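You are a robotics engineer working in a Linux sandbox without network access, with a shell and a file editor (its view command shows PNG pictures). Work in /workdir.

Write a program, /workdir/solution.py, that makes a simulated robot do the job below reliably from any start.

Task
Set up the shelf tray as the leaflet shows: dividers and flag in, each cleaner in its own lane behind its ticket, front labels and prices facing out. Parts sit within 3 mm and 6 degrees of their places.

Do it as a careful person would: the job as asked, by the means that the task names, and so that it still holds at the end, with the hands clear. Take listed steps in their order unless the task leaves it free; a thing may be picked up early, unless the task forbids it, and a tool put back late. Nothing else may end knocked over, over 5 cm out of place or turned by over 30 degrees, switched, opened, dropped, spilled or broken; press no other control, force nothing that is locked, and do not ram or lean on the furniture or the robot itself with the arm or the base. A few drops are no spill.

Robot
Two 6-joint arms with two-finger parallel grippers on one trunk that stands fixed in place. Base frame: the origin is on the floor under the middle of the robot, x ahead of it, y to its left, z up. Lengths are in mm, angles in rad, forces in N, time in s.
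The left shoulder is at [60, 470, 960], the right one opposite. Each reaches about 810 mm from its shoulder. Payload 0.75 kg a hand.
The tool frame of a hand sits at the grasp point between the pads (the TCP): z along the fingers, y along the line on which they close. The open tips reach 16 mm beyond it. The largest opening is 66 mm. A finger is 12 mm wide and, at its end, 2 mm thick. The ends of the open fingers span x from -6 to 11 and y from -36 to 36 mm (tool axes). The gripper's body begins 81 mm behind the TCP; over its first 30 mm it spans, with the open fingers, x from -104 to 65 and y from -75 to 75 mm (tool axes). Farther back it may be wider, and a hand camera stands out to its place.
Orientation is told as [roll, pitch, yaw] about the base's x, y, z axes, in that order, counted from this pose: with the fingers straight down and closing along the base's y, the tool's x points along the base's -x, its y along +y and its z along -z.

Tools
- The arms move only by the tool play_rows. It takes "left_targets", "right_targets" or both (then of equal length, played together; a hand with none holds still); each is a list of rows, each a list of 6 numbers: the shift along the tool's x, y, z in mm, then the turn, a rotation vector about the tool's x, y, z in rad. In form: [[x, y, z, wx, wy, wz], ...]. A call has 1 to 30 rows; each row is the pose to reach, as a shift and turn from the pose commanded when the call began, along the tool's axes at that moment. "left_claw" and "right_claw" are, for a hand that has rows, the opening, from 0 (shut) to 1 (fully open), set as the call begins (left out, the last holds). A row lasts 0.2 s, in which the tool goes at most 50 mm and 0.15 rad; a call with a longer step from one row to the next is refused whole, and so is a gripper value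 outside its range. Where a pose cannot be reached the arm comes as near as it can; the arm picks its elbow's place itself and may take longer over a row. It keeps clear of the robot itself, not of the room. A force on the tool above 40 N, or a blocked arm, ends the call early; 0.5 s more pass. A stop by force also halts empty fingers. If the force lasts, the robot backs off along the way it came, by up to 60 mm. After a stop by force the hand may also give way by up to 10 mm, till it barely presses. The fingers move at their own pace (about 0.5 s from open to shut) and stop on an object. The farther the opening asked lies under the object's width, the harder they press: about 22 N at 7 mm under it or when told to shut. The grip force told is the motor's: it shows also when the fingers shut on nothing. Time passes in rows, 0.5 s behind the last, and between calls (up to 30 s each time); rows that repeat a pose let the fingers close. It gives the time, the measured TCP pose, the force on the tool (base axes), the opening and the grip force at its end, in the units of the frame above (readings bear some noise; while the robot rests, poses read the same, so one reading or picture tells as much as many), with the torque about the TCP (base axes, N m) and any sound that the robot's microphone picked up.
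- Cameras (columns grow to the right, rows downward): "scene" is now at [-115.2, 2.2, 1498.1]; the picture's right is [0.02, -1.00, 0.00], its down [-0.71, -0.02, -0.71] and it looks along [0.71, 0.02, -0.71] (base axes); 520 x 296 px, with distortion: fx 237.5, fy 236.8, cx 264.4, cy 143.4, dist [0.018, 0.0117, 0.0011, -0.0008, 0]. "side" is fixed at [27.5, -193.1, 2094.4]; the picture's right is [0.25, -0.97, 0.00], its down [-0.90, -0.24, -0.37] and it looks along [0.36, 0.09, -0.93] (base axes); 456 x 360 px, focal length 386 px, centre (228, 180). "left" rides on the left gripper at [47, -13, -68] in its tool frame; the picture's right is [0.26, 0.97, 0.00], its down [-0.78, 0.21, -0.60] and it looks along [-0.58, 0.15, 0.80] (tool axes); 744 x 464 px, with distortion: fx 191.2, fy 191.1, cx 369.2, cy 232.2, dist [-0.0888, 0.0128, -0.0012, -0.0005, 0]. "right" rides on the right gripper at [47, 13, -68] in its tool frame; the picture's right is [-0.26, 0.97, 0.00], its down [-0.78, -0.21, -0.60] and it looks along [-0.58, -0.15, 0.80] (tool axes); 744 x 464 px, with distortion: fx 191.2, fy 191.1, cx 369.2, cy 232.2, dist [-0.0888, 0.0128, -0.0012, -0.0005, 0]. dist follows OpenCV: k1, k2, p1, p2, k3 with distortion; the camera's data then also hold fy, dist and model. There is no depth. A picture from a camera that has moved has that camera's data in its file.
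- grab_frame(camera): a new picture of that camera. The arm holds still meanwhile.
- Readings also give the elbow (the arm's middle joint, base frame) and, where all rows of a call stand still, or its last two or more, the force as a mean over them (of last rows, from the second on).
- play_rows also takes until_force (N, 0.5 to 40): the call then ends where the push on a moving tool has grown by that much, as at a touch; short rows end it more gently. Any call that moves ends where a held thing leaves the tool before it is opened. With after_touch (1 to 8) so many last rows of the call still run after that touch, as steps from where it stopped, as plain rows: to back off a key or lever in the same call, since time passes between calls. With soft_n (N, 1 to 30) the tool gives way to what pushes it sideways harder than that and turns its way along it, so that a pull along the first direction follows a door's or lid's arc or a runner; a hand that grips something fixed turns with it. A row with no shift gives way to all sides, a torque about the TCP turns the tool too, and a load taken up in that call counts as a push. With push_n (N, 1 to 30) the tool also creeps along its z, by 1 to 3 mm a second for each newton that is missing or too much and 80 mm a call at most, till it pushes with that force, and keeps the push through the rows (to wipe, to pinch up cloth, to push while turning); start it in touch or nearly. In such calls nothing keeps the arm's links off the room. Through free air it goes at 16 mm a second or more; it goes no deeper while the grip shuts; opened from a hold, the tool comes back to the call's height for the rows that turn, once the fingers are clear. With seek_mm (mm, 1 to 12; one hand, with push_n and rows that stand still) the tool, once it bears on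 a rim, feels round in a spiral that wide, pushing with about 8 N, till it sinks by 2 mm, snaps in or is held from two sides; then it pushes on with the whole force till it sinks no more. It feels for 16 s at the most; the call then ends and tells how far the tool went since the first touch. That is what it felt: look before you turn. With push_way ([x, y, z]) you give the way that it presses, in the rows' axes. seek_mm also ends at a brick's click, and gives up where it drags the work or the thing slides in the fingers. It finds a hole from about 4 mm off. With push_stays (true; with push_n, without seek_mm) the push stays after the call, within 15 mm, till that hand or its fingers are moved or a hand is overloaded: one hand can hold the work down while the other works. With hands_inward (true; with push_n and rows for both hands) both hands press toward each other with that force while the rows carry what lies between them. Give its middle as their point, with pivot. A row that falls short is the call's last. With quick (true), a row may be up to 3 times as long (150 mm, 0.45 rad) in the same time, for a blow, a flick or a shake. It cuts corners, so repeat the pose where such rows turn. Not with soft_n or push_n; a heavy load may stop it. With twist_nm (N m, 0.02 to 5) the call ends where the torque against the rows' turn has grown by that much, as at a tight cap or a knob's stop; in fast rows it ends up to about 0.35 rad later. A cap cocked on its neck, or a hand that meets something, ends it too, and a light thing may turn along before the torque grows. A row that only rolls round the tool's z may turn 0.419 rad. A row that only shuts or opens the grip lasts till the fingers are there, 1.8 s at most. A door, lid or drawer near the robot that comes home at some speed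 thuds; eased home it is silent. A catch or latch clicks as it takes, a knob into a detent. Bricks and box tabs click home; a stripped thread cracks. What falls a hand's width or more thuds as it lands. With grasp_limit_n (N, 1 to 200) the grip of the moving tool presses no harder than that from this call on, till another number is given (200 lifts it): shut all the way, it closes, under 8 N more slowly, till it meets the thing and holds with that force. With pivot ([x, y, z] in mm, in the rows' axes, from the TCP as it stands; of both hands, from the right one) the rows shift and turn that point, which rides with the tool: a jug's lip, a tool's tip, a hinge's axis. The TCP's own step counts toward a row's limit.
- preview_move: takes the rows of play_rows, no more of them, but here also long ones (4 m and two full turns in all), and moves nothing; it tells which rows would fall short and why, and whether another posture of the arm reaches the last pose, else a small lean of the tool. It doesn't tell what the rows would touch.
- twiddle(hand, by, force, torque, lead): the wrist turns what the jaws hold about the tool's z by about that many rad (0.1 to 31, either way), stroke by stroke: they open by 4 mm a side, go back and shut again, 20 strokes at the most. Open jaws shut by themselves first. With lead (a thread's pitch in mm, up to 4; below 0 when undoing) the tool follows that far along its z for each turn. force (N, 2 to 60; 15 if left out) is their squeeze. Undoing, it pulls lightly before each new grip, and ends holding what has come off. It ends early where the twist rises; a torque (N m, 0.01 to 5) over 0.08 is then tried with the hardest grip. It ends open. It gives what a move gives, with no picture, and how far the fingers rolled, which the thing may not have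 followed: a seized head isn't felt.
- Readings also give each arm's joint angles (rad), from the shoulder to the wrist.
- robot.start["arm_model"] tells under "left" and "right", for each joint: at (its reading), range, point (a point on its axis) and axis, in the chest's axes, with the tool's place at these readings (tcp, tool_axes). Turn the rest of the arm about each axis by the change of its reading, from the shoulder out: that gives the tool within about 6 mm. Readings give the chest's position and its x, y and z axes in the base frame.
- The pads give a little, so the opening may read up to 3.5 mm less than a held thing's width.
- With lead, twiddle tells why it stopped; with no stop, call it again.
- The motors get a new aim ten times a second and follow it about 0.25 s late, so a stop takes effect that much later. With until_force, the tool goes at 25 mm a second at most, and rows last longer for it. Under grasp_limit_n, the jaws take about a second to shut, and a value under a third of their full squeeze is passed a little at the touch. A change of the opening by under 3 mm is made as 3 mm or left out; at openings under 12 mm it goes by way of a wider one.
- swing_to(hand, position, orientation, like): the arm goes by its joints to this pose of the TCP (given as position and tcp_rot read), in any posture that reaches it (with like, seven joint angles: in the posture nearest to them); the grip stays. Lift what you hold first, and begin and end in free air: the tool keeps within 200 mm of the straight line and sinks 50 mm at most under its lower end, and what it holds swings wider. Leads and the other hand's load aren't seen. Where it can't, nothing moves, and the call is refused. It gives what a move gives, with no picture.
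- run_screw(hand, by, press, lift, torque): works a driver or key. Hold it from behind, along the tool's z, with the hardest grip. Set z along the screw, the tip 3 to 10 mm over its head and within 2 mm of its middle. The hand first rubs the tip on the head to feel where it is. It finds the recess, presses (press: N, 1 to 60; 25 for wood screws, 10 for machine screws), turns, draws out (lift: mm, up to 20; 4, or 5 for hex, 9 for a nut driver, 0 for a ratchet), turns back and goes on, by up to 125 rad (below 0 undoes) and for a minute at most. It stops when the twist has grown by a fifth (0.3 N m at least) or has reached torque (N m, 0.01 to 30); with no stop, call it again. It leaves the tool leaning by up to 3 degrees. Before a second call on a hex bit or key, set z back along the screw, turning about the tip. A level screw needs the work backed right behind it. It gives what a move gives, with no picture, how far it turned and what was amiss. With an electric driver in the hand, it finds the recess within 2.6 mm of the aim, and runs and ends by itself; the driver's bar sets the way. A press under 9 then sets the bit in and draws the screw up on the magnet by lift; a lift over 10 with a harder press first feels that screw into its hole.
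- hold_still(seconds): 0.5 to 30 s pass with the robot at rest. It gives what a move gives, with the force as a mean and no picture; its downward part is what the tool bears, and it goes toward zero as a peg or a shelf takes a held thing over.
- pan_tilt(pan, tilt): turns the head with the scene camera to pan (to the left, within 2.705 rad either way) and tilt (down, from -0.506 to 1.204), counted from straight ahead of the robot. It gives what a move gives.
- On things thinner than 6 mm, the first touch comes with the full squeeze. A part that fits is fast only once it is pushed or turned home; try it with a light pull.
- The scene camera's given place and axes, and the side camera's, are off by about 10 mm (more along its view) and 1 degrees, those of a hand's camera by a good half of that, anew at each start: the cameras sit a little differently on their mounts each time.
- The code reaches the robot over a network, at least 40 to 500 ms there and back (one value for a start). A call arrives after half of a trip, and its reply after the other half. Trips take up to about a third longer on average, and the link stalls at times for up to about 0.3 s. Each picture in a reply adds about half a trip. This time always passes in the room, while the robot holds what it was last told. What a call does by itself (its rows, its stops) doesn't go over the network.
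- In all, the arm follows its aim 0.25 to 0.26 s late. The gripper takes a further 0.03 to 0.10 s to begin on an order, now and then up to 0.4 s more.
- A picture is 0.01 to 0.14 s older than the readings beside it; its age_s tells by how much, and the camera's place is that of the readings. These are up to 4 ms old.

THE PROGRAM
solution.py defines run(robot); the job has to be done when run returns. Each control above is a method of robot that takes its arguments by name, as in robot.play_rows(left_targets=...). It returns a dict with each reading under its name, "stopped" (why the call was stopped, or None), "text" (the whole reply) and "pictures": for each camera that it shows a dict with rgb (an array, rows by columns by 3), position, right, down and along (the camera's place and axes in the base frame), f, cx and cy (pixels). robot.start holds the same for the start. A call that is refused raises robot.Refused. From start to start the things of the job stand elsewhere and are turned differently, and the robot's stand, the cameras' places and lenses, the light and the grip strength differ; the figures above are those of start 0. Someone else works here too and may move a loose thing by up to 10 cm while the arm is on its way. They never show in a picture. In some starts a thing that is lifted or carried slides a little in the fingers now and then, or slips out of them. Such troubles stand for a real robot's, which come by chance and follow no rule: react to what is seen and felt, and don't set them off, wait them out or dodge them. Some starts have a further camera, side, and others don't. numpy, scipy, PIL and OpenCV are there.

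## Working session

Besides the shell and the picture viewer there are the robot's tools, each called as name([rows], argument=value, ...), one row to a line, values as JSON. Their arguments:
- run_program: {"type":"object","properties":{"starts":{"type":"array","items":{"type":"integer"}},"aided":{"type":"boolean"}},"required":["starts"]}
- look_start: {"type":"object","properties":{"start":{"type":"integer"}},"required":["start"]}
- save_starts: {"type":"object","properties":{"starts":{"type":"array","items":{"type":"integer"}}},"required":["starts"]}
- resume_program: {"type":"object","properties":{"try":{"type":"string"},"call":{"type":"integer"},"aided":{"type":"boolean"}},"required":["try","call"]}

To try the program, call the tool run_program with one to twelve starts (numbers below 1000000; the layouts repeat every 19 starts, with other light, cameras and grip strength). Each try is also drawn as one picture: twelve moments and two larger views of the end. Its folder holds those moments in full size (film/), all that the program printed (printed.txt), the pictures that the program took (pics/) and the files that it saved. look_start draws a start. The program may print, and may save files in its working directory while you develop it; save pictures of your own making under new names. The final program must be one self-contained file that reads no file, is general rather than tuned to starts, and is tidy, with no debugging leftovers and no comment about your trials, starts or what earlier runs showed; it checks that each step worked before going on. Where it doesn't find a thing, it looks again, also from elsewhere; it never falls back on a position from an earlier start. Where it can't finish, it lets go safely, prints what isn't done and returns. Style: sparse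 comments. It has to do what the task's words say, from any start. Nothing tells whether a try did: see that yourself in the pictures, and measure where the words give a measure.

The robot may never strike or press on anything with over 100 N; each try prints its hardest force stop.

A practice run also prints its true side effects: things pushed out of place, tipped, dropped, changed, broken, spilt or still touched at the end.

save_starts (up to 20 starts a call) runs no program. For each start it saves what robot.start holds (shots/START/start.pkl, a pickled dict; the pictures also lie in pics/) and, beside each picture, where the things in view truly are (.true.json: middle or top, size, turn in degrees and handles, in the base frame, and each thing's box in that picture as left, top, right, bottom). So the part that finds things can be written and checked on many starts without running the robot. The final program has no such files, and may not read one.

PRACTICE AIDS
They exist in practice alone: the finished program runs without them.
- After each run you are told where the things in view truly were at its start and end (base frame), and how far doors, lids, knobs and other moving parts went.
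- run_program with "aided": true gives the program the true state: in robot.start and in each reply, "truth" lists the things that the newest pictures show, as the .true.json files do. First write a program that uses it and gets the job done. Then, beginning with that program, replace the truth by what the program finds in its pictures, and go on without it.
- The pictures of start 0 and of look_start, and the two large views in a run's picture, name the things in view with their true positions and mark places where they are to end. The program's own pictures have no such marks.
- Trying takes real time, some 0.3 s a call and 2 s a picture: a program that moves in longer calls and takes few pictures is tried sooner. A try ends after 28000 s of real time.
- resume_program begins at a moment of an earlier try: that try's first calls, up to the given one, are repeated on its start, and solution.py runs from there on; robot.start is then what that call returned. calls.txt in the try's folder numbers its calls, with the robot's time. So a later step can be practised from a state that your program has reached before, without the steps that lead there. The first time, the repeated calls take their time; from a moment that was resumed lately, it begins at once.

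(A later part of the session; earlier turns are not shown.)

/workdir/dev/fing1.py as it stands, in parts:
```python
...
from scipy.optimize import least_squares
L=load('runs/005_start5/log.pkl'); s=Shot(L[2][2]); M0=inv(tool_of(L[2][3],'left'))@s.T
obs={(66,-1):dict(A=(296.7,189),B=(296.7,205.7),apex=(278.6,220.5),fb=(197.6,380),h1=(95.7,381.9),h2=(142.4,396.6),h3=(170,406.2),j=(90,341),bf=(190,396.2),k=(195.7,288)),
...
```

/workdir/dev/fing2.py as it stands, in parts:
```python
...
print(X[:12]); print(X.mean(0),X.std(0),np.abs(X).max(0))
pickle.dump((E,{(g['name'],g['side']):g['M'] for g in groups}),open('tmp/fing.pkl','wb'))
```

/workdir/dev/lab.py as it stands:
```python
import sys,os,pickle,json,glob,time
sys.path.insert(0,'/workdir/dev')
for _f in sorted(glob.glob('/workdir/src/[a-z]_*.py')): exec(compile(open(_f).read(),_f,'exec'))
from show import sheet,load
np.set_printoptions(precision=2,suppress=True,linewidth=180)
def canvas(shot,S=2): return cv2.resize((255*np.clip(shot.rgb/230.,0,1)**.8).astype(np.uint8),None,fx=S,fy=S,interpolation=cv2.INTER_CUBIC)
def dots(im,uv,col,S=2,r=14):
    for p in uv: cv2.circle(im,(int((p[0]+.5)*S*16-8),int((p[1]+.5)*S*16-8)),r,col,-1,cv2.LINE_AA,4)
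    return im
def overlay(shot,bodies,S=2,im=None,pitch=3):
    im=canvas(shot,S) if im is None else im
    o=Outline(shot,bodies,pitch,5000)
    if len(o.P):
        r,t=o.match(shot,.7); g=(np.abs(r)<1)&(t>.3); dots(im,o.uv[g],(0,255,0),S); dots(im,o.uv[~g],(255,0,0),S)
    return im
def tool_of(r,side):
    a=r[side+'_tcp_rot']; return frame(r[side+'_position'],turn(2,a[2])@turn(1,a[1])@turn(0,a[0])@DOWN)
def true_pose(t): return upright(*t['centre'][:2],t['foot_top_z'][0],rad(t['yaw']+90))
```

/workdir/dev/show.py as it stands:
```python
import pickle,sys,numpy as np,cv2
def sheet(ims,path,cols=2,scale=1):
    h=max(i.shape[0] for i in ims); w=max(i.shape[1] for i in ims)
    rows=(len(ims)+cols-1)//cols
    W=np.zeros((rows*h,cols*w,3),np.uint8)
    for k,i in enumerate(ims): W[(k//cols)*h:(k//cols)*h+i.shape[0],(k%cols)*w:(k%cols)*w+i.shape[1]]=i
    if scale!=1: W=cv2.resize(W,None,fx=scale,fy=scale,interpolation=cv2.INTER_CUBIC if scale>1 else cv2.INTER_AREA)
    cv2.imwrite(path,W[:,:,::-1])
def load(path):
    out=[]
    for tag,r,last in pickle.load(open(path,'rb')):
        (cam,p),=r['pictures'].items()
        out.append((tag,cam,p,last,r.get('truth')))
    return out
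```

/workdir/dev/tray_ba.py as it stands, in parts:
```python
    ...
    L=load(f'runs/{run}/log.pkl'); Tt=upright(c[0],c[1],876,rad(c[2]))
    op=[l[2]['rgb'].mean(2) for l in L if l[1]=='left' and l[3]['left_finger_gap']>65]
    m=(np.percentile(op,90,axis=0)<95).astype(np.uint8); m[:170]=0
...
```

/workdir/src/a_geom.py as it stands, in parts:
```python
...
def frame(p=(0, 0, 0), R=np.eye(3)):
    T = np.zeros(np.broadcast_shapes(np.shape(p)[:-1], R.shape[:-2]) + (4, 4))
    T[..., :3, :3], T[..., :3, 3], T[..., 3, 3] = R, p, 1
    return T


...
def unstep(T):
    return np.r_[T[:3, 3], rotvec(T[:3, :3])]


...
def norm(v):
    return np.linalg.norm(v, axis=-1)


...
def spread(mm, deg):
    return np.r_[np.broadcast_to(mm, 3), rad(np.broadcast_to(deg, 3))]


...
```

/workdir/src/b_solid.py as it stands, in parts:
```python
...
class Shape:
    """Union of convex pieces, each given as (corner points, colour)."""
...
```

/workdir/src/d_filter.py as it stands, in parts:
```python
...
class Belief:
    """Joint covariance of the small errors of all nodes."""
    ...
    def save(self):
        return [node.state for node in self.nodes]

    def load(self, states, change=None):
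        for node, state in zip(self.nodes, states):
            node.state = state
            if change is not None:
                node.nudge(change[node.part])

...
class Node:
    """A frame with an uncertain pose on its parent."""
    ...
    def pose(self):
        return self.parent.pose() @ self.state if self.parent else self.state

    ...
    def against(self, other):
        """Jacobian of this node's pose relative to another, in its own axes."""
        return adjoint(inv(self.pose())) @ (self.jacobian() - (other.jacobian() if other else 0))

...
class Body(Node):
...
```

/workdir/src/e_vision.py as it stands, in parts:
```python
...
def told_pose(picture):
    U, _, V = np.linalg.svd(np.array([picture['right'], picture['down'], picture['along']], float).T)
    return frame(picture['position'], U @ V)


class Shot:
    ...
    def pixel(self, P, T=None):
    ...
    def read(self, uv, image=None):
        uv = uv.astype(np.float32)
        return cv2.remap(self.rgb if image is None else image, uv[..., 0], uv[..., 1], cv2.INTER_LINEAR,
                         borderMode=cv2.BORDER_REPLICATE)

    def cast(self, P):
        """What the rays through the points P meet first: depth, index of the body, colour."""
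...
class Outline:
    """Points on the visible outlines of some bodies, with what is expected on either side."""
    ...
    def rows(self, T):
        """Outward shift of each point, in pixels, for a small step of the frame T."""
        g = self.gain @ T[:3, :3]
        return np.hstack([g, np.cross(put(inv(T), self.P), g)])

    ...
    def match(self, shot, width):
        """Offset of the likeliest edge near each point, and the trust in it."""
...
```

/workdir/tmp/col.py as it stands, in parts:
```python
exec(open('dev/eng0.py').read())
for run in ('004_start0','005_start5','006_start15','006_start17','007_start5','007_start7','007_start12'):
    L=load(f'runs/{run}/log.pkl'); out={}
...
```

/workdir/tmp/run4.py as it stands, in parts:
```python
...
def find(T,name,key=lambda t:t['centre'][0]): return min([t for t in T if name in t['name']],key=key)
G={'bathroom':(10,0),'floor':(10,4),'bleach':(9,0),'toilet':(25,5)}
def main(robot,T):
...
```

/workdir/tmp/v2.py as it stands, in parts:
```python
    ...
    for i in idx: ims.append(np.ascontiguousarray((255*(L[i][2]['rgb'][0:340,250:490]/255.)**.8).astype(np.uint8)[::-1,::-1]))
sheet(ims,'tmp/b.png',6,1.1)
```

View /workdir/tmp/a.png

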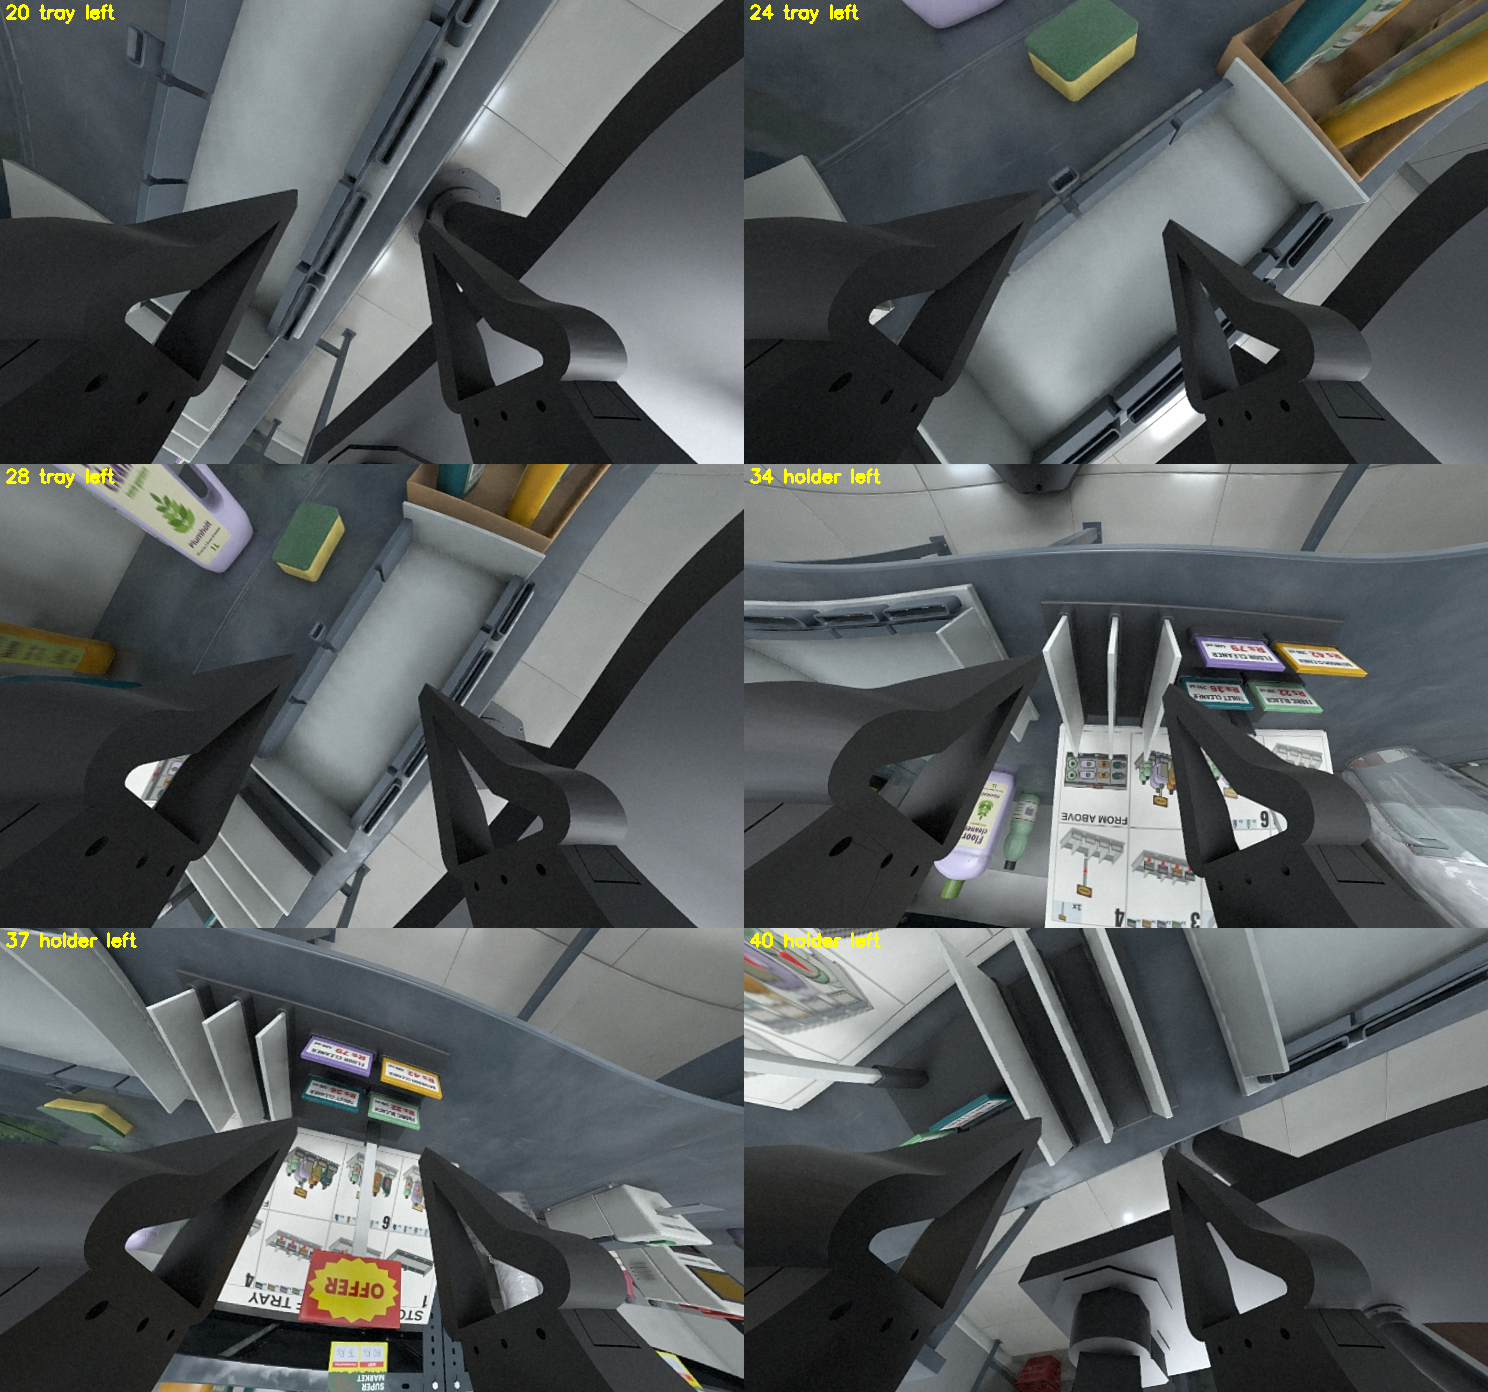

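```bash
cd /workdir && python3 -c "
import pickle
th,Tt,Ws=pickle.load(open('tmp/tray_th3.pkl','rb')); print({k:round(float(v),1) for k,v in th.items()})
"; sed -n 1,22p dev/tray_ba.py
cat > src/c_models.py <<'EOF'


# ---------------------------------------------------------------- the things (x ahead, y left, origin under the middle)

TABLE_Z = 876.
TABLE, GREY, SLATE, WHITE, BLACK = (65, 72, 82), (140, 147, 152), (85, 95, 108), (165, 168, 168), (38, 38, 40)
UNSEEN = (np.nan,) * 3
SLOTS, LANES = (79.2, 7.3, -94.8), (121.2, 43.3, -43.6, -129.)
POCKET_X, SOCKET_X, FLOOR_Z, FRONT_Z, BACK_Z, SOCKET_Z = -80.4, 82., 12., 28., 41.5, 48.


def tray_pieces():
    pieces = [box((-91, 91), (-167.5, 167.5), (4, FLOOR_Z), GREY),
              box((SOCKET_X - 6, SOCKET_X + 6), (-9, 9), (FLOOR_Z, SOCKET_Z), SLATE)]
    pieces += [box((-74.3, 74.3), (161.4 * s, 165.4 * s), (FLOOR_Z, 57), GREY) for s in (-1, 1)]
    pieces += [box((POCKET_X - 4.9, -74), (y - 33, y + 33), (FLOOR_Z, FRONT_Z), SLATE) for y in LANES]
    ends = (163.9,) + SLOTS + (-163.9,)
    for a, b in zip(ends, ends[1:]):
        pieces += [box((-74, -62), (b + 2.5, a - 2.5), (FLOOR_Z, FRONT_Z), SLATE),
                   box((62, 74), (b + 2.5, a - 2.5), (FLOOR_Z, BACK_Z), SLATE)]
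    return pieces


def finger_pieces(s):
    def section(z, x, y):
        return box(x, (y[0] * s, y[1] * s), (z,), None)[0]

    return [(np.vstack([section(16, (-.4, 7.95), (0, .8)), section(-27, (-14.7, 17.1), (3.4, 17.7))]), BLACK),
            (np.vstack([section(-22, (-14, 17), (2.5, 17)), section(-42, (-22, 22), (3, 36)),
                        section(-58, (-24, 22), (3, 38)), section(-76, (-22, 22), (3, 28))]), UNSEEN)]
EOF
cat > tmp/t.py <<'EOF'
exec(open('dev/lab.py').read())
L=load('runs/005_start5/log.pkl')
E,M=pickle.load(open('tmp/fing.pkl','rb'))
b=Belief(); tool=Node(b,None,np.eye(4),spread(0,0)); cam=Node(b,tool,M[5,'left'],spread(5,.5))
F=[Body(b,'f',Shape(finger_pieces(s)),tool) for s in (-1,1)]
ims=[]
for i in (2,4,6,8):
    g=L[i][3]['left_finger_gap']
    for f,s in zip(F,(-1,1)): f.state=frame((0,s*g/2,0))
    sh=Shot(L[i][2],cam,F); im=overlay(sh,F,1)
    u,v=np.meshgrid(np.arange(0,744,4.),np.arange(0,464,4.)); uv=np.c_[u.ravel(),v.ravel()]
    xy=cv2.undistortPointsIter(uv[:,None],np.array([[sh.f[0],0,sh.centre[0]],[0,sh.f[1],sh.centre[1]],[0,0,1]]),sh.dist,None,None,(3,50,1e-6))[:,0]
    d,h,c=sh.cast(put(cam.pose(),np.c_[xy,np.ones(len(xy))]*100))
    dots(im,uv[np.isnan(c[:,0])],(255,255,0),1,8); ims.append(im)
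sheet(ims,'tmp/a.png')
EOF
python3 tmp/t.py
```

```text
{'bu': 91.0, 'bv': 167.5, 'bz': 12.0, 'wu': 74.4, 'wi': 161.5, 'wt': 3.5, 'wz': 57.8, 'ri': 62.1, 'ro': 73.8, 'fz': 29.2, 'kz': 39.9, 'd1': 79.1, 'd2': 7.2, 'd3': -94.7, 'sw': 2.6, 'pu': 81.3, 'pt': 3.5, 'pw': 32.8, 'pz': 29.0, 'p1': 121.0, 'p2': 43.3, 'p3': -43.4, 'p4': -128.9, 'su': 81.6, 'st': 6.0, 'sv': 9.0, 'sz': 47.2, 'b0': 5.2}
exec(open('/workdir/dev/eng0.py').read())
from scipy.optimize import least_squares
th0=dict(b0=4,bu=91,bv=167.5,bz=6,wu=74,wi=161.5,wt=4,wz=57,ri=62,ro=74,fz=27,kz=38,d1=79,d2=7.5,d3=-95.5,sw=2.4,pu=80.5,pt=5,pw=33,pz=25,p1=121.5,p2=43,p3=-44,p4=-129.5,su=82.5,st=6,sv=9,sz=48)
def model(t):
    Li,Mi=[.8]*3,[.4]*3
    B=[[-t['bu'],-t['bv'],t['b0'],t['bu'],t['bv'],t['bz'],*Li]]
    for sg in (-1,1):
        v=sorted([sg*t['wi'],sg*(t['wi']+t['wt'])]); B.append([-t['wu'],v[0],t['bz'],t['wu'],v[1],t['wz'],*Li])
        u=sorted([sg*t['ri'],sg*t['ro']]); cuts=[t['wi']+t['sw'],t['d1'],t['d2'],t['d3'],-t['wi']-t['sw']]
        z=t['kz'] if sg>0 else t['fz']
        for a,b in zip(cuts,cuts[1:]): B.append([u[0],b+t['sw'],t['bz'],u[1],a-t['sw'],z,.4,.2 if sg>0 else .3,.4])
        u=sorted([sg*(t['ro']-2.5),sg*(t['ro']-.01)]); B.append([u[0],-t['wi'],t['bz'],u[1],t['wi'],z-.01,.2 if sg>0 else .4,.4,.4])
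    for k in '1234': B.append([-t['pu']-t['pt'],t['p'+k]-t['pw'],t['bz'],-t['pu']+t['pt'],t['p'+k]+t['pw'],t['pz'],*Mi])
    B.append([t['su']-t['st'],-t['sv'],t['bz'],t['su']+t['st'],t['sv'],t['sz'],*Mi])
    return np.array(B,float)
def locate(s,B,plan=((40,8,.05),(16,4,.02),(6,1.5,.006))):
    for R,st,sr in plan:
        K,W,P,uv,n,g,pol=box_edges(s,B,8 if R>10 else 5)
        d,pr=s.profiles(uv,n,R); S=np.tanh(np.clip(slope(pr,pol,sig=2),-3,None)/10)
        x,sc=sweep(d,S,-twist_rows(s.T,P,g),np.r_[[st]*3,[sr]*3]); s.T=s.T@step(x)
    return sc
if __name__=='__main__':
```

View /workdir/tmp/a.png

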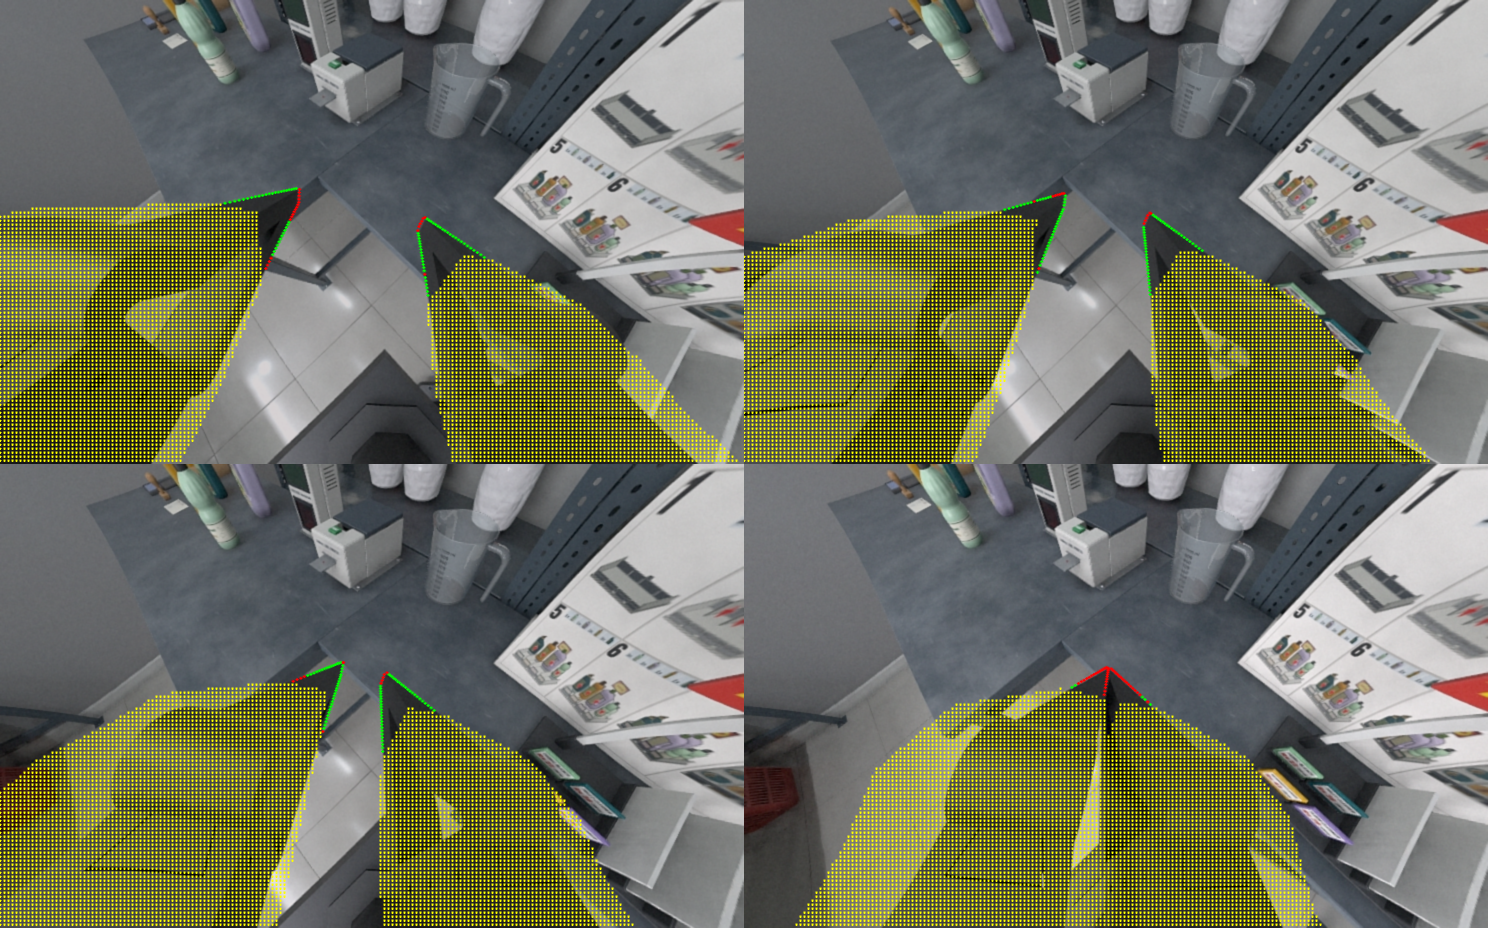

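```bash
cd /workdir && python3 - <<'EOF'
import re
s=open('src/c_models.py').read()
i=s.index('    return [(np.vstack([section(16')
s=s[:i]+'''    tip = [section(16, (-.4, 7.95), (0, .8)), section(-27, (17.1,), (3.4, 17.7)), section(-47, (-21.4,), (5.1, 20))]
    root = [section(-26, (-11, 16.8), (4.5, 17)), section(-43, (-16, 21), (6, 30)),
            section(-54, (-22, 21), (6, 31)), section(-76, (-18, 21), (6.5, 26))]
    return [(np.vstack(tip), BLACK), (np.vstack(root), UNSEEN)]
'''
open('src/c_models.py','w').write(s)
EOF
cat >> dev/lab.py <<'EOF'
def rays(sh,pitch=4.):
    u,v=np.meshgrid(np.arange(0,sh.size[0],pitch),np.arange(0,sh.size[1],pitch)); uv=np.c_[u.ravel(),v.ravel()]
    xy=cv2.undistortPointsIter(uv[:,None],np.array([[sh.f[0],0,sh.centre[0]],[0,sh.f[1],sh.centre[1]],[0,0,1]]),sh.dist,None,None,(3,50,1e-6))[:,0]
    return uv,put(sh.camera.pose(),np.c_[xy,np.ones(len(xy))]*100)
EOF
cat > tmp/t.py <<'EOF'
exec(open('dev/lab.py').read())
L=load('runs/005_start5/log.pkl')
E,M=pickle.load(open('tmp/fing.pkl','rb'))
b=Belief(); tool=Node(b,None,np.eye(4),spread(0,0)); cam=Node(b,tool,M[5,'left'],spread(5,.5))
F=[Body(b,'f',Shape(finger_pieces(s)),tool) for s in (-1,1)]
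ims=[]
for i in (24,4,6,8):
    g=L[i][3]['left_finger_gap']; print(g)
    for f,s in zip(F,(-1,1)): f.state=frame((0,s*g/2,0))
    sh=Shot(L[i][2],cam,F); im=overlay(sh,F,1)
    uv,P=rays(sh,6); d,h,c=sh.cast(P)
    dots(im,uv[np.isnan(c[:,0])],(255,255,0),1,6); ims.append(im)
sheet(ims,'tmp/a.png')
EOF
python3 tmp/t.py
```

```text
66.0Traceback (most recent call last):
  File "/workdir/tmp/t.py", line 11, in <module>
    uv,P=rays(sh,6); d,h,c=sh.cast(P)
         ~~~~^^^^^^
  File "<string>", line 21, in rays
cv2.error: OpenCV(4.12.0) /io/opencv/modules/calib3d/src/undistort.dispatch.cpp:538: error: (-215:Assertion failed) npoints >= 0 && src.isContinuous() && (depth == CV_32F || depth == CV_64F) in function 'undistortPoints'
```

View /workdir/tmp/a.png

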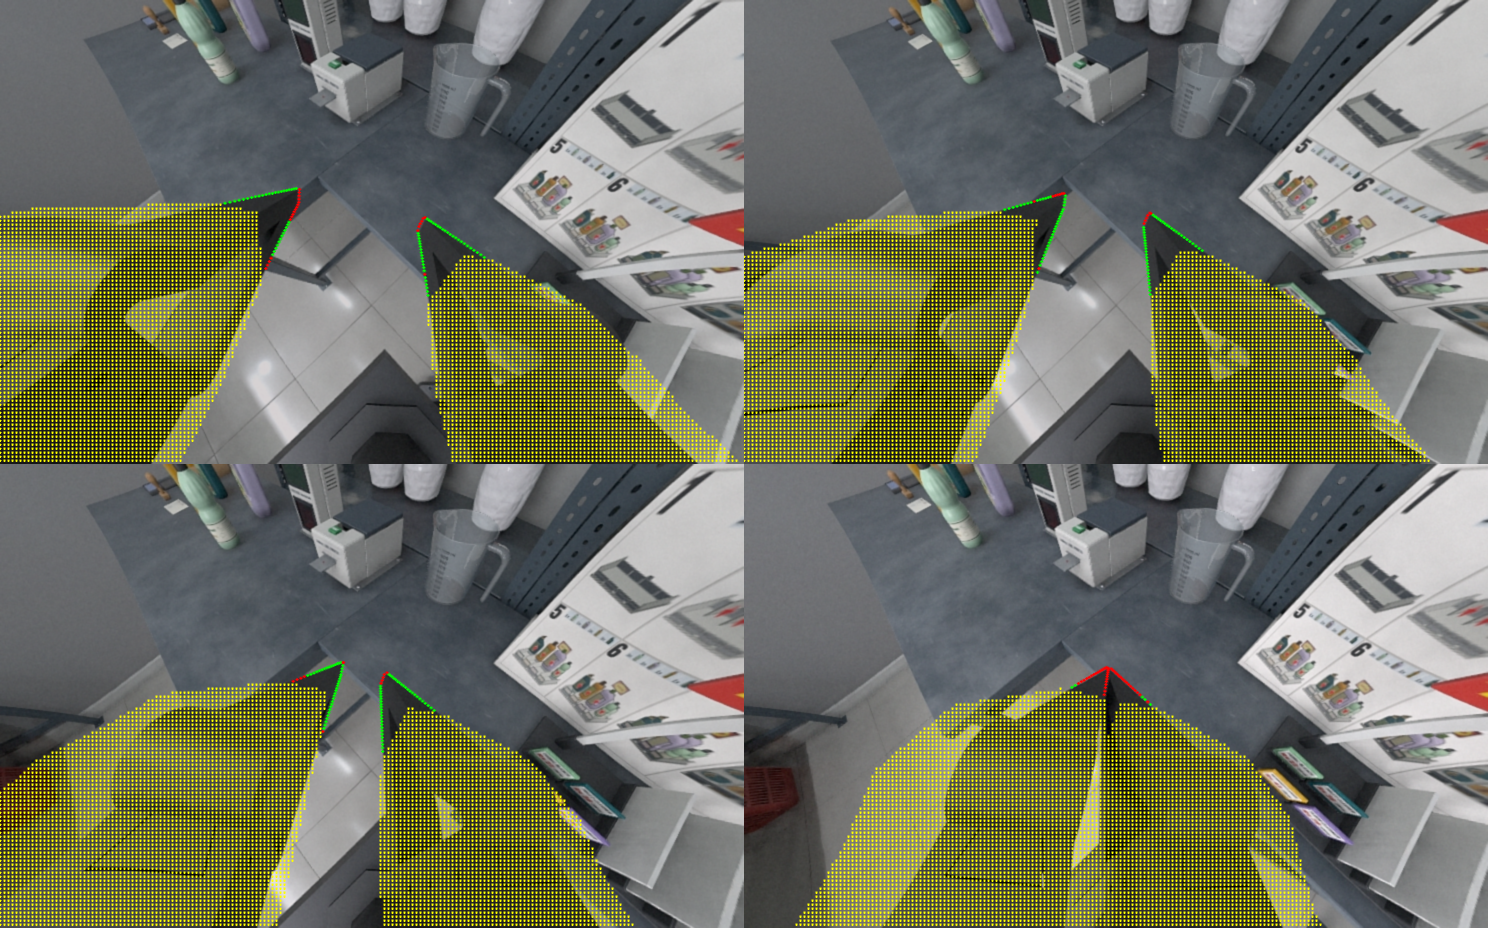

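```bash
cd /workdir && sed -i 's/uv=np.c_\[u.ravel(),v.ravel()\]$/uv=np.c_[u.ravel(),v.ravel()].astype(float)/' dev/lab.py && cat > dev/ba.py <<'EOF'
# generic bundle adjustment of model parameters: views = [(shot, bodies seen)], all nodes in one Belief
def ba(belief,views,make,th,free,stages=(3,2,2,1.5,1,1,.7,.7),psd=3.,verbose=True,pitch=2.5,extra=None):
    start=belief.save(); n=len(belief.P); x=np.zeros(n); keys=list(free); th0=dict(th)
    w_,V=np.linalg.eigh(belief.P); Lp=V[:,w_>1e-12]*np.sqrt(w_[w_>1e-12]); m=Lp.shape[1]; z=np.zeros(m); nk=len(keys)
    sd=np.array([psd[k] if isinstance(psd,dict) else psd for k in keys],float)
    for stage in stages:
        made=make(th); shapes={k:Shape(p) for k,p in made.items()}
        D={k:[] for k in made}
        for key in keys:
            m2=make({**th,key:th[key]+.01})
            for k in made: D[k].append((np.vstack([p for p,_ in m2[k]])-shapes[k].corners)*100)
        for node in belief.nodes:
            if getattr(node,'name',None) in shapes: node.shape=shapes[node.name]
        H=np.zeros((nk+m,nk+m)); b=np.zeros(nk+m); res=[]
        for shot,bodies in views:
            o=Outline(shot,bodies,pitch,3000)
            if len(o.P)<5: res.append(np.nan); continue
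            r,trust=o.match(shot,stage); A=np.zeros((len(r),nk+m))
            for body in bodies:
                i=o.body==shot.bodies.index(body); T=body.pose()
                A[i,nk:]=o.rows(T)[i]@(body.against(shot.camera)@Lp)
                if body.name in D and nk:
                    d=np.array(D[body.name]); e=body.shape.ends[o.edge[i]]; t=o.t[i]
                    A[i,:nk]=np.einsum('knj,nj->nk',d[:,e[:,0]]*(1-t)+d[:,e[:,1]]*t,o.gain[i]@T[:3,:3])
            w=trust/(1+(r/(.8*stage))**2)**2/(.5+(.35*norm(o.gain))**2)/max(1,stage)**2
            H+=(A.T*w)@A; b+=A.T@(w*r); res.append(np.median(np.abs(r[trust>.3])) if (trust>.3).any() else np.nan)
        H+=np.diag(np.r_[1/sd**2,np.ones(m)]); b+=np.r_[[(th0[k]-th[k]) for k in keys]/sd**2 if nk else [],-z]
        if extra: extra(H,b,keys,th)
        e=np.linalg.solve(H,b)
        for k,v in zip(keys,e): th[k]+=v
        z+=e[nk:]; belief.load(belief.save(),Lp@e[nk:])
    s=np.sqrt(np.diag(inv(H)))
    made=make(th)
    for node in belief.nodes:
        if getattr(node,'name',None) in made: node.shape=Shape(made[node.name])
    if verbose: print(' '.join(f'{k}={th[k]:.2f}({v:.2f})' for k,v in zip(keys,s))); print('res',np.array(res))
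    return th
MOUNTS=pickle.load(open('/workdir/tmp/fing.pkl','rb'))[1]
def told_mount(side):
    s=1 if side=='left' else -1
    U,_,V=np.linalg.svd(np.array([[.256*s,-.7756,-.577],[.9667,.2055*s,.1526*s],[0,-.5968,.8024]]))
    return frame((47.55,-12.63*s,-67.95),U@V)
def crop(im,uv,pad=25,S=2,size=None):
    lo=np.maximum((uv.min(0)-pad)*S,0).astype(int); hi=((uv.max(0)+pad)*S).astype(int); c=im[lo[1]:hi[1],lo[0]:hi[0]]
    if size: k=min(size[0]/c.shape[1],size[1]/c.shape[0]); c=cv2.resize(c,None,fx=k,fy=k,interpolation=cv2.INTER_AREA if k<1 else cv2.INTER_CUBIC)
    return c
EOF
echo "exec(open('/workdir/dev/ba.py').read())" >> dev/lab.py
cat > tmp/fing3.py <<'EOF'
exec(open('dev/lab.py').read())
def make(t):
    out={}
    for s in (-1,1):
        sec=lambda z,x,y: box(x,(y[0]*s,y[1]*s),(z,),None)[0]
        tip=[sec(16,(t['x0'],t['x1']),(0,t['y1'])),sec(-27,(17.1,),(3.4,t['y2'])),sec(-47,(t['x3'],),(t['y3'],20))]
        out['f%d'%s]=[(np.vstack(tip),BLACK),finger_pieces(s)[1]]
    return out
th=dict(x0=-.4,x1=7.95,y1=.8,y2=17.7,x3=-21.4,y3=5.1)
b=Belief(); views=[]; cams={}
for run,k in (('005_start5',5),('004_start0',0),('007_start7',7),('007_start12',12),('006_start15',15),('006_start17',17)):
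    L=load(f'runs/{run}/log.pkl')
    for side in ('left','right'):
        ls=[l for l in L if l[1]==side and l[3][side+'_finger_gap']>12 and l[3][side+'_gripper_force']<3]
        ls=[l for l in ls if l[3][side+'_finger_gap']<65][:4]+[l for l in ls if l[3][side+'_finger_gap']>65][::4][:6]
        if not ls: continue
        cam=cams[k,side]=Node(b,None,MOUNTS[k,side],spread(2,.3))
        for l in ls:
            F=[Body(b,'f%d'%s,None,None,frame((0,s*l[3][side+'_finger_gap']/2,0)),np.zeros(0)) for s in (-1,1)]
            for f in F: f.jacobian=lambda: np.zeros((6,len(b.P))); f.nudge=lambda x:None
            views.append((Shot(l[2],cam,F),F))
print(len(views))
ba(b,views,make,th,list(th),stages=(1.5,1,1,.7,.7))
for k,c in cams.items(): x=unstep(inv(MOUNTS[k])@c.state); print(k,x[:3],np.degrees(x[3:]))
ims=[]
for sh,F in views[::len(views)//4][:4]:
    im=overlay(sh,F,1); uv,P=rays(sh,8); d,h,c=sh.cast(P); ims.append(dots(im,uv[np.isnan(c[:,0])],(255,255,0),1,6)[150:,50:])
sheet(ims,'tmp/a.png')
EOF
python3 tmp/fing3.py
```

```text
60
x0=-1.23(0.16) x1=8.24(0.14) y1=1.96(0.19) y2=19.80(0.30) x3=-23.69(0.21) y3=6.09(0.09)
res [0.09 0.14 0.06 0.07 0.1  0.11 0.11 0.11 0.07 0.12 0.07 0.12 0.09 0.09 0.14 0.16 0.11 0.09 0.1  0.1  0.09 0.21 0.13 0.09 0.1  0.16 0.2  0.18 0.19 0.18 0.13 0.11 0.08 0.09 0.16
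 0.15 0.45 0.4  0.81 0.31 0.1  0.09 0.14 0.09 0.23 0.13 0.18 0.14 0.1  0.09 0.07 0.08 0.08 0.08 0.06 0.13 0.1  0.09 0.13 0.08]
(5, 'left') [-0.37 -1.38  1.55] [-0.05  0.18  0.03]
(5, 'right') [ 0.45 -1.28  1.7 ] [ 0.01 -0.21 -0.06]
(0, 'left') [-0.28 -1.36  1.7 ] [-0.07  0.11  0.03]
(0, 'right') [ 0.15 -1.28  1.72] [-0.01 -0.04 -0.12]
(7, 'left') [-0.48 -1.4   1.73] [-0.06  0.23  0.04]
(7, 'right') [ 0.34 -1.13  1.7 ] [ 0.01 -0.17 -0.04]
(12, 'left') [-0.26 -1.33  1.73] [-0.04  0.14  0.1 ]
(12, 'right') [ 0.63 -1.19  1.76] [ 0.02 -0.3  -0.1 ]
(15, 'left') [-0.52  1.28 -0.79] [-0.08  0.17  0.19]
(15, 'right') [ 0.32  0.08 -0.02] [-0.02 -0.18 -0.28]
(17, 'left') [-0.42 -1.34  1.71] [-0.04  0.24  0.08]
(17, 'right') [ 0.19 -1.12  1.21] [ 0.01 -0.05 -0.06]
```

```bash
cd /workdir && cat >> tmp/fing3.py <<'EOF'
ims=[]
for j in (36,37,38,39,3,20):
    sh,F=views[j]; print(j,F[1].state[1,3]*2)
    im=overlay(sh,F,2); uv,P=rays(sh,8); d,h,c=sh.cast(P); ims.append(dots(im,uv[np.isnan(c[:,0])],(255,255,0),2,8)[300:800,350:1100])
sheet(ims,'tmp/a.png')
EOF
python3 tmp/fing3.py | tail -6
```

```text
36 26.1
37 26.1
38 19.9
39 26.9
3 66.0
20 66.1
```

View /workdir/tmp/a.png

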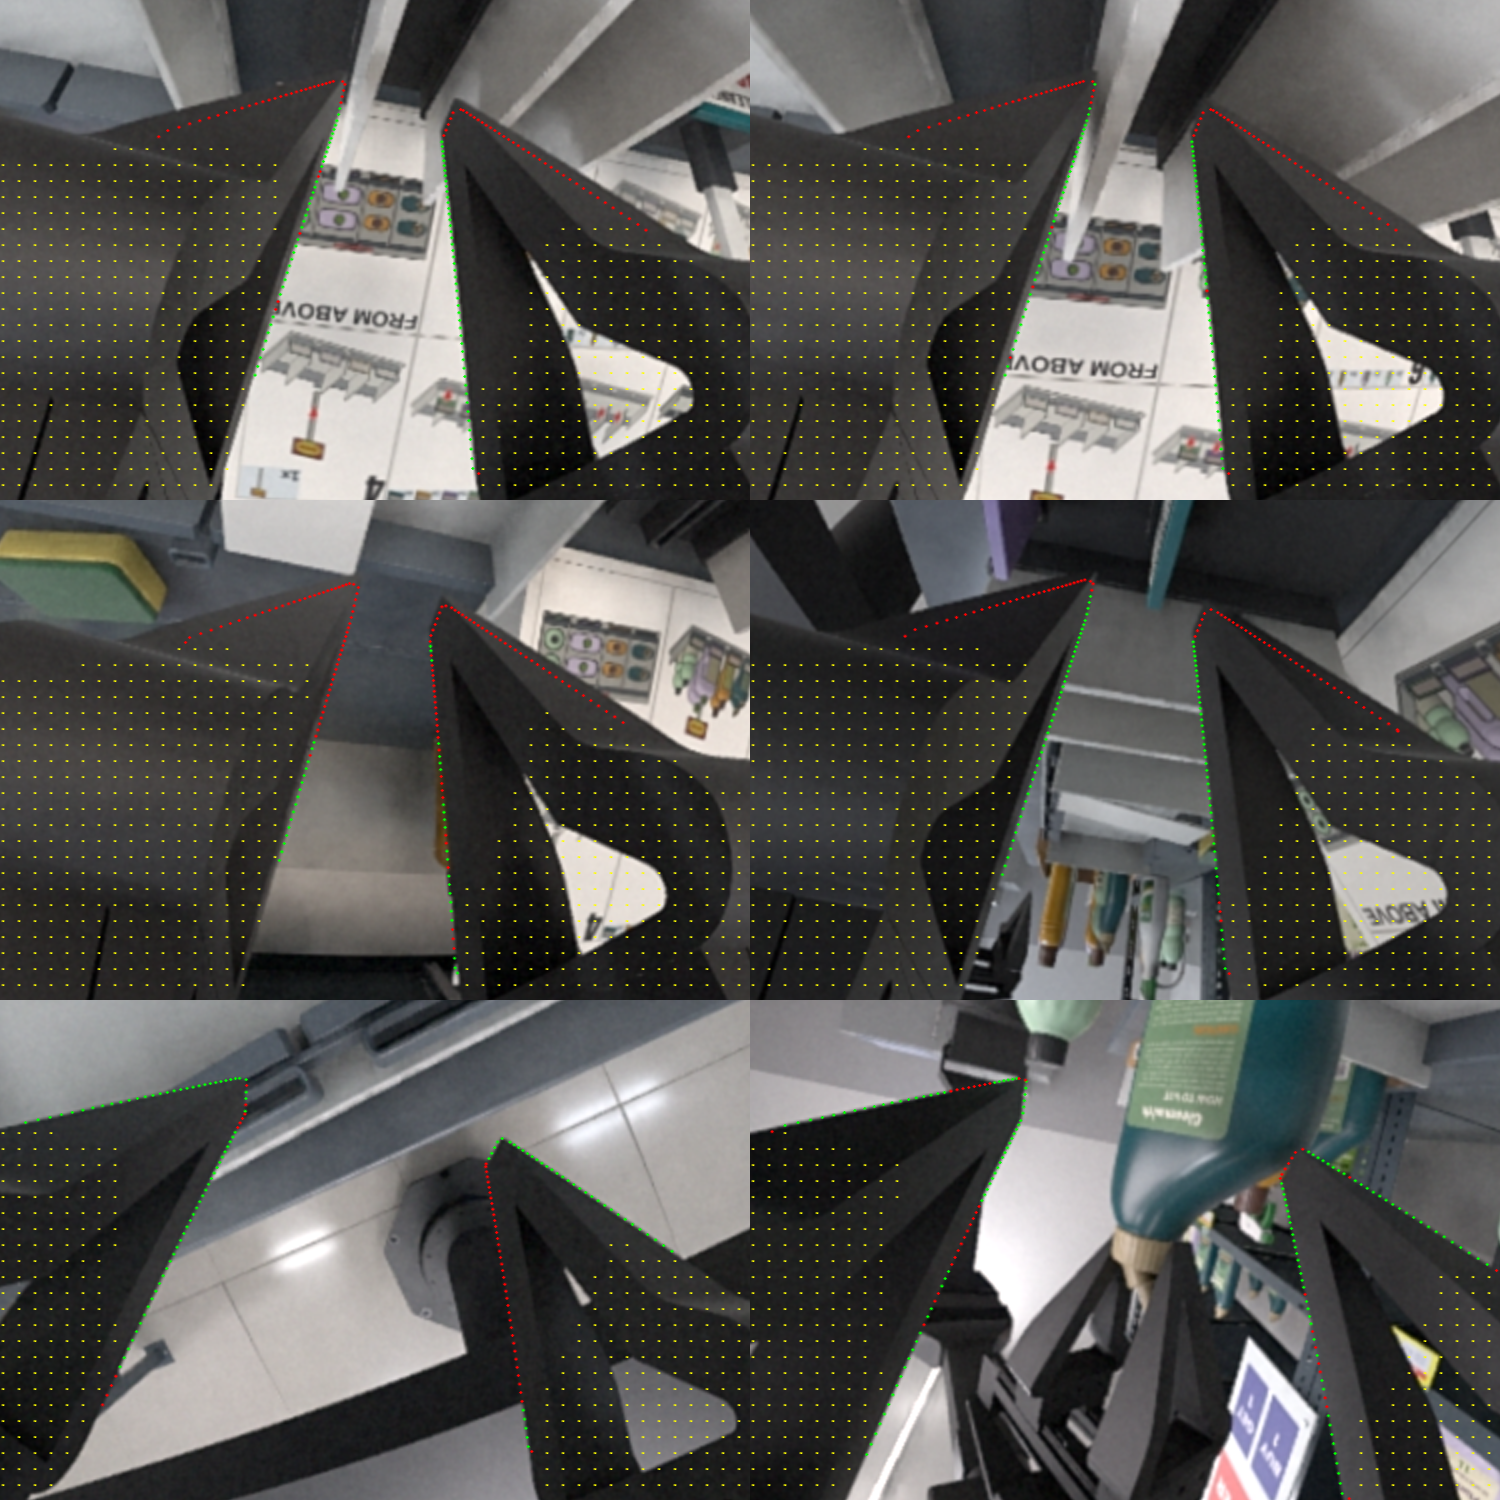

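```bash
cd /workdir && python3 - <<'EOF'
s=open('src/c_models.py').read()
s=s.replace("section(16, (-.4, 7.95), (0, .8)), section(-27, (17.1,), (3.4, 17.7)), section(-47, (-21.4,), (5.1, 20))","section(16, (-1.2, 8.2), (0, 2)), section(-27, (17.1,), (3.4, 19.8)), section(-47, (-23.7,), (6.1, 20))")
s=s.replace("section(-26, (-11, 16.8), (4.5, 17)), section(-43, (-16, 21), (6, 30)),","section(-25, (-12, 16.8), (5, 19)), section(-41, (-17, 22), (6.5, 32)),").replace("section(-54, (-22, 21), (6, 31)), section(-76, (-18, 21), (6.5, 26))","section(-53, (-24, 22), (6.5, 33)), section(-76, (-20, 22), (7, 28))")
open('src/c_models.py','w').write(s)
EOF
cat > tmp/tt.py <<'EOF'
exec(open('dev/lab.py').read())
SETS={'bleach':[('007_start7',range(19,31))],'toilet':[('007_start7',range(35,47))],'bath':[('007_start5',range(19,31)),('006_start17',range(5,13))],'jug':[('007_start5',range(35,47)),('006_start17',range(19,27))]}
KEY={'bleach':'bleach','toilet':'toilet','bath':'bathroom','jug':'jug'}
LOGS={}
def views_of(kind):
    out=[]
    for run,ix in SETS[kind]:
        L=LOGS.get(run) or LOGS.setdefault(run,load(f'runs/{run}/log.pkl'))
        for i in ix:
            tag,cam,p,last,truth=L[i]
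            ts=[t for t in truth if KEY[kind] in t['name']]
            if ts: out.append((run,i,p,last,max(ts,key=lambda t:t['centre'][2])))
    return out
if __name__=='__main__':
    ims=[]
    for kind in SETS:
        V=views_of(kind)
        for run,i,p,last,t in V[:12]:
            b=Belief(); cam=Node(b,None,told_pose(p)@inv(told_mount('left'))@MOUNTS[int(run.split('start')[1]),'left'],spread(0,0)); sh=Shot(p,cam,[])
            c=np.array(t['centre']); uv=sh.pixel(c+np.array([[0,0,90],[0,0,-90],[40,40,0],[-40,-40,0],[-40,40,0],[40,-40,0]]))
            im=crop(canvas(sh,3),uv,15,3,(245,330))[::-1,::-1].copy(); cv2.putText(im,f"{i} {t['yaw']+90:.0f} {t['tilt']}",(2,14),0,.5,(255,255,0),1); ims.append(im)
    sheet(ims[:24],'tmp/a.png',6); sheet(ims[24:],'tmp/b.png',6)
EOF
python3 tmp/tt.py
```

```text
(no output)
```

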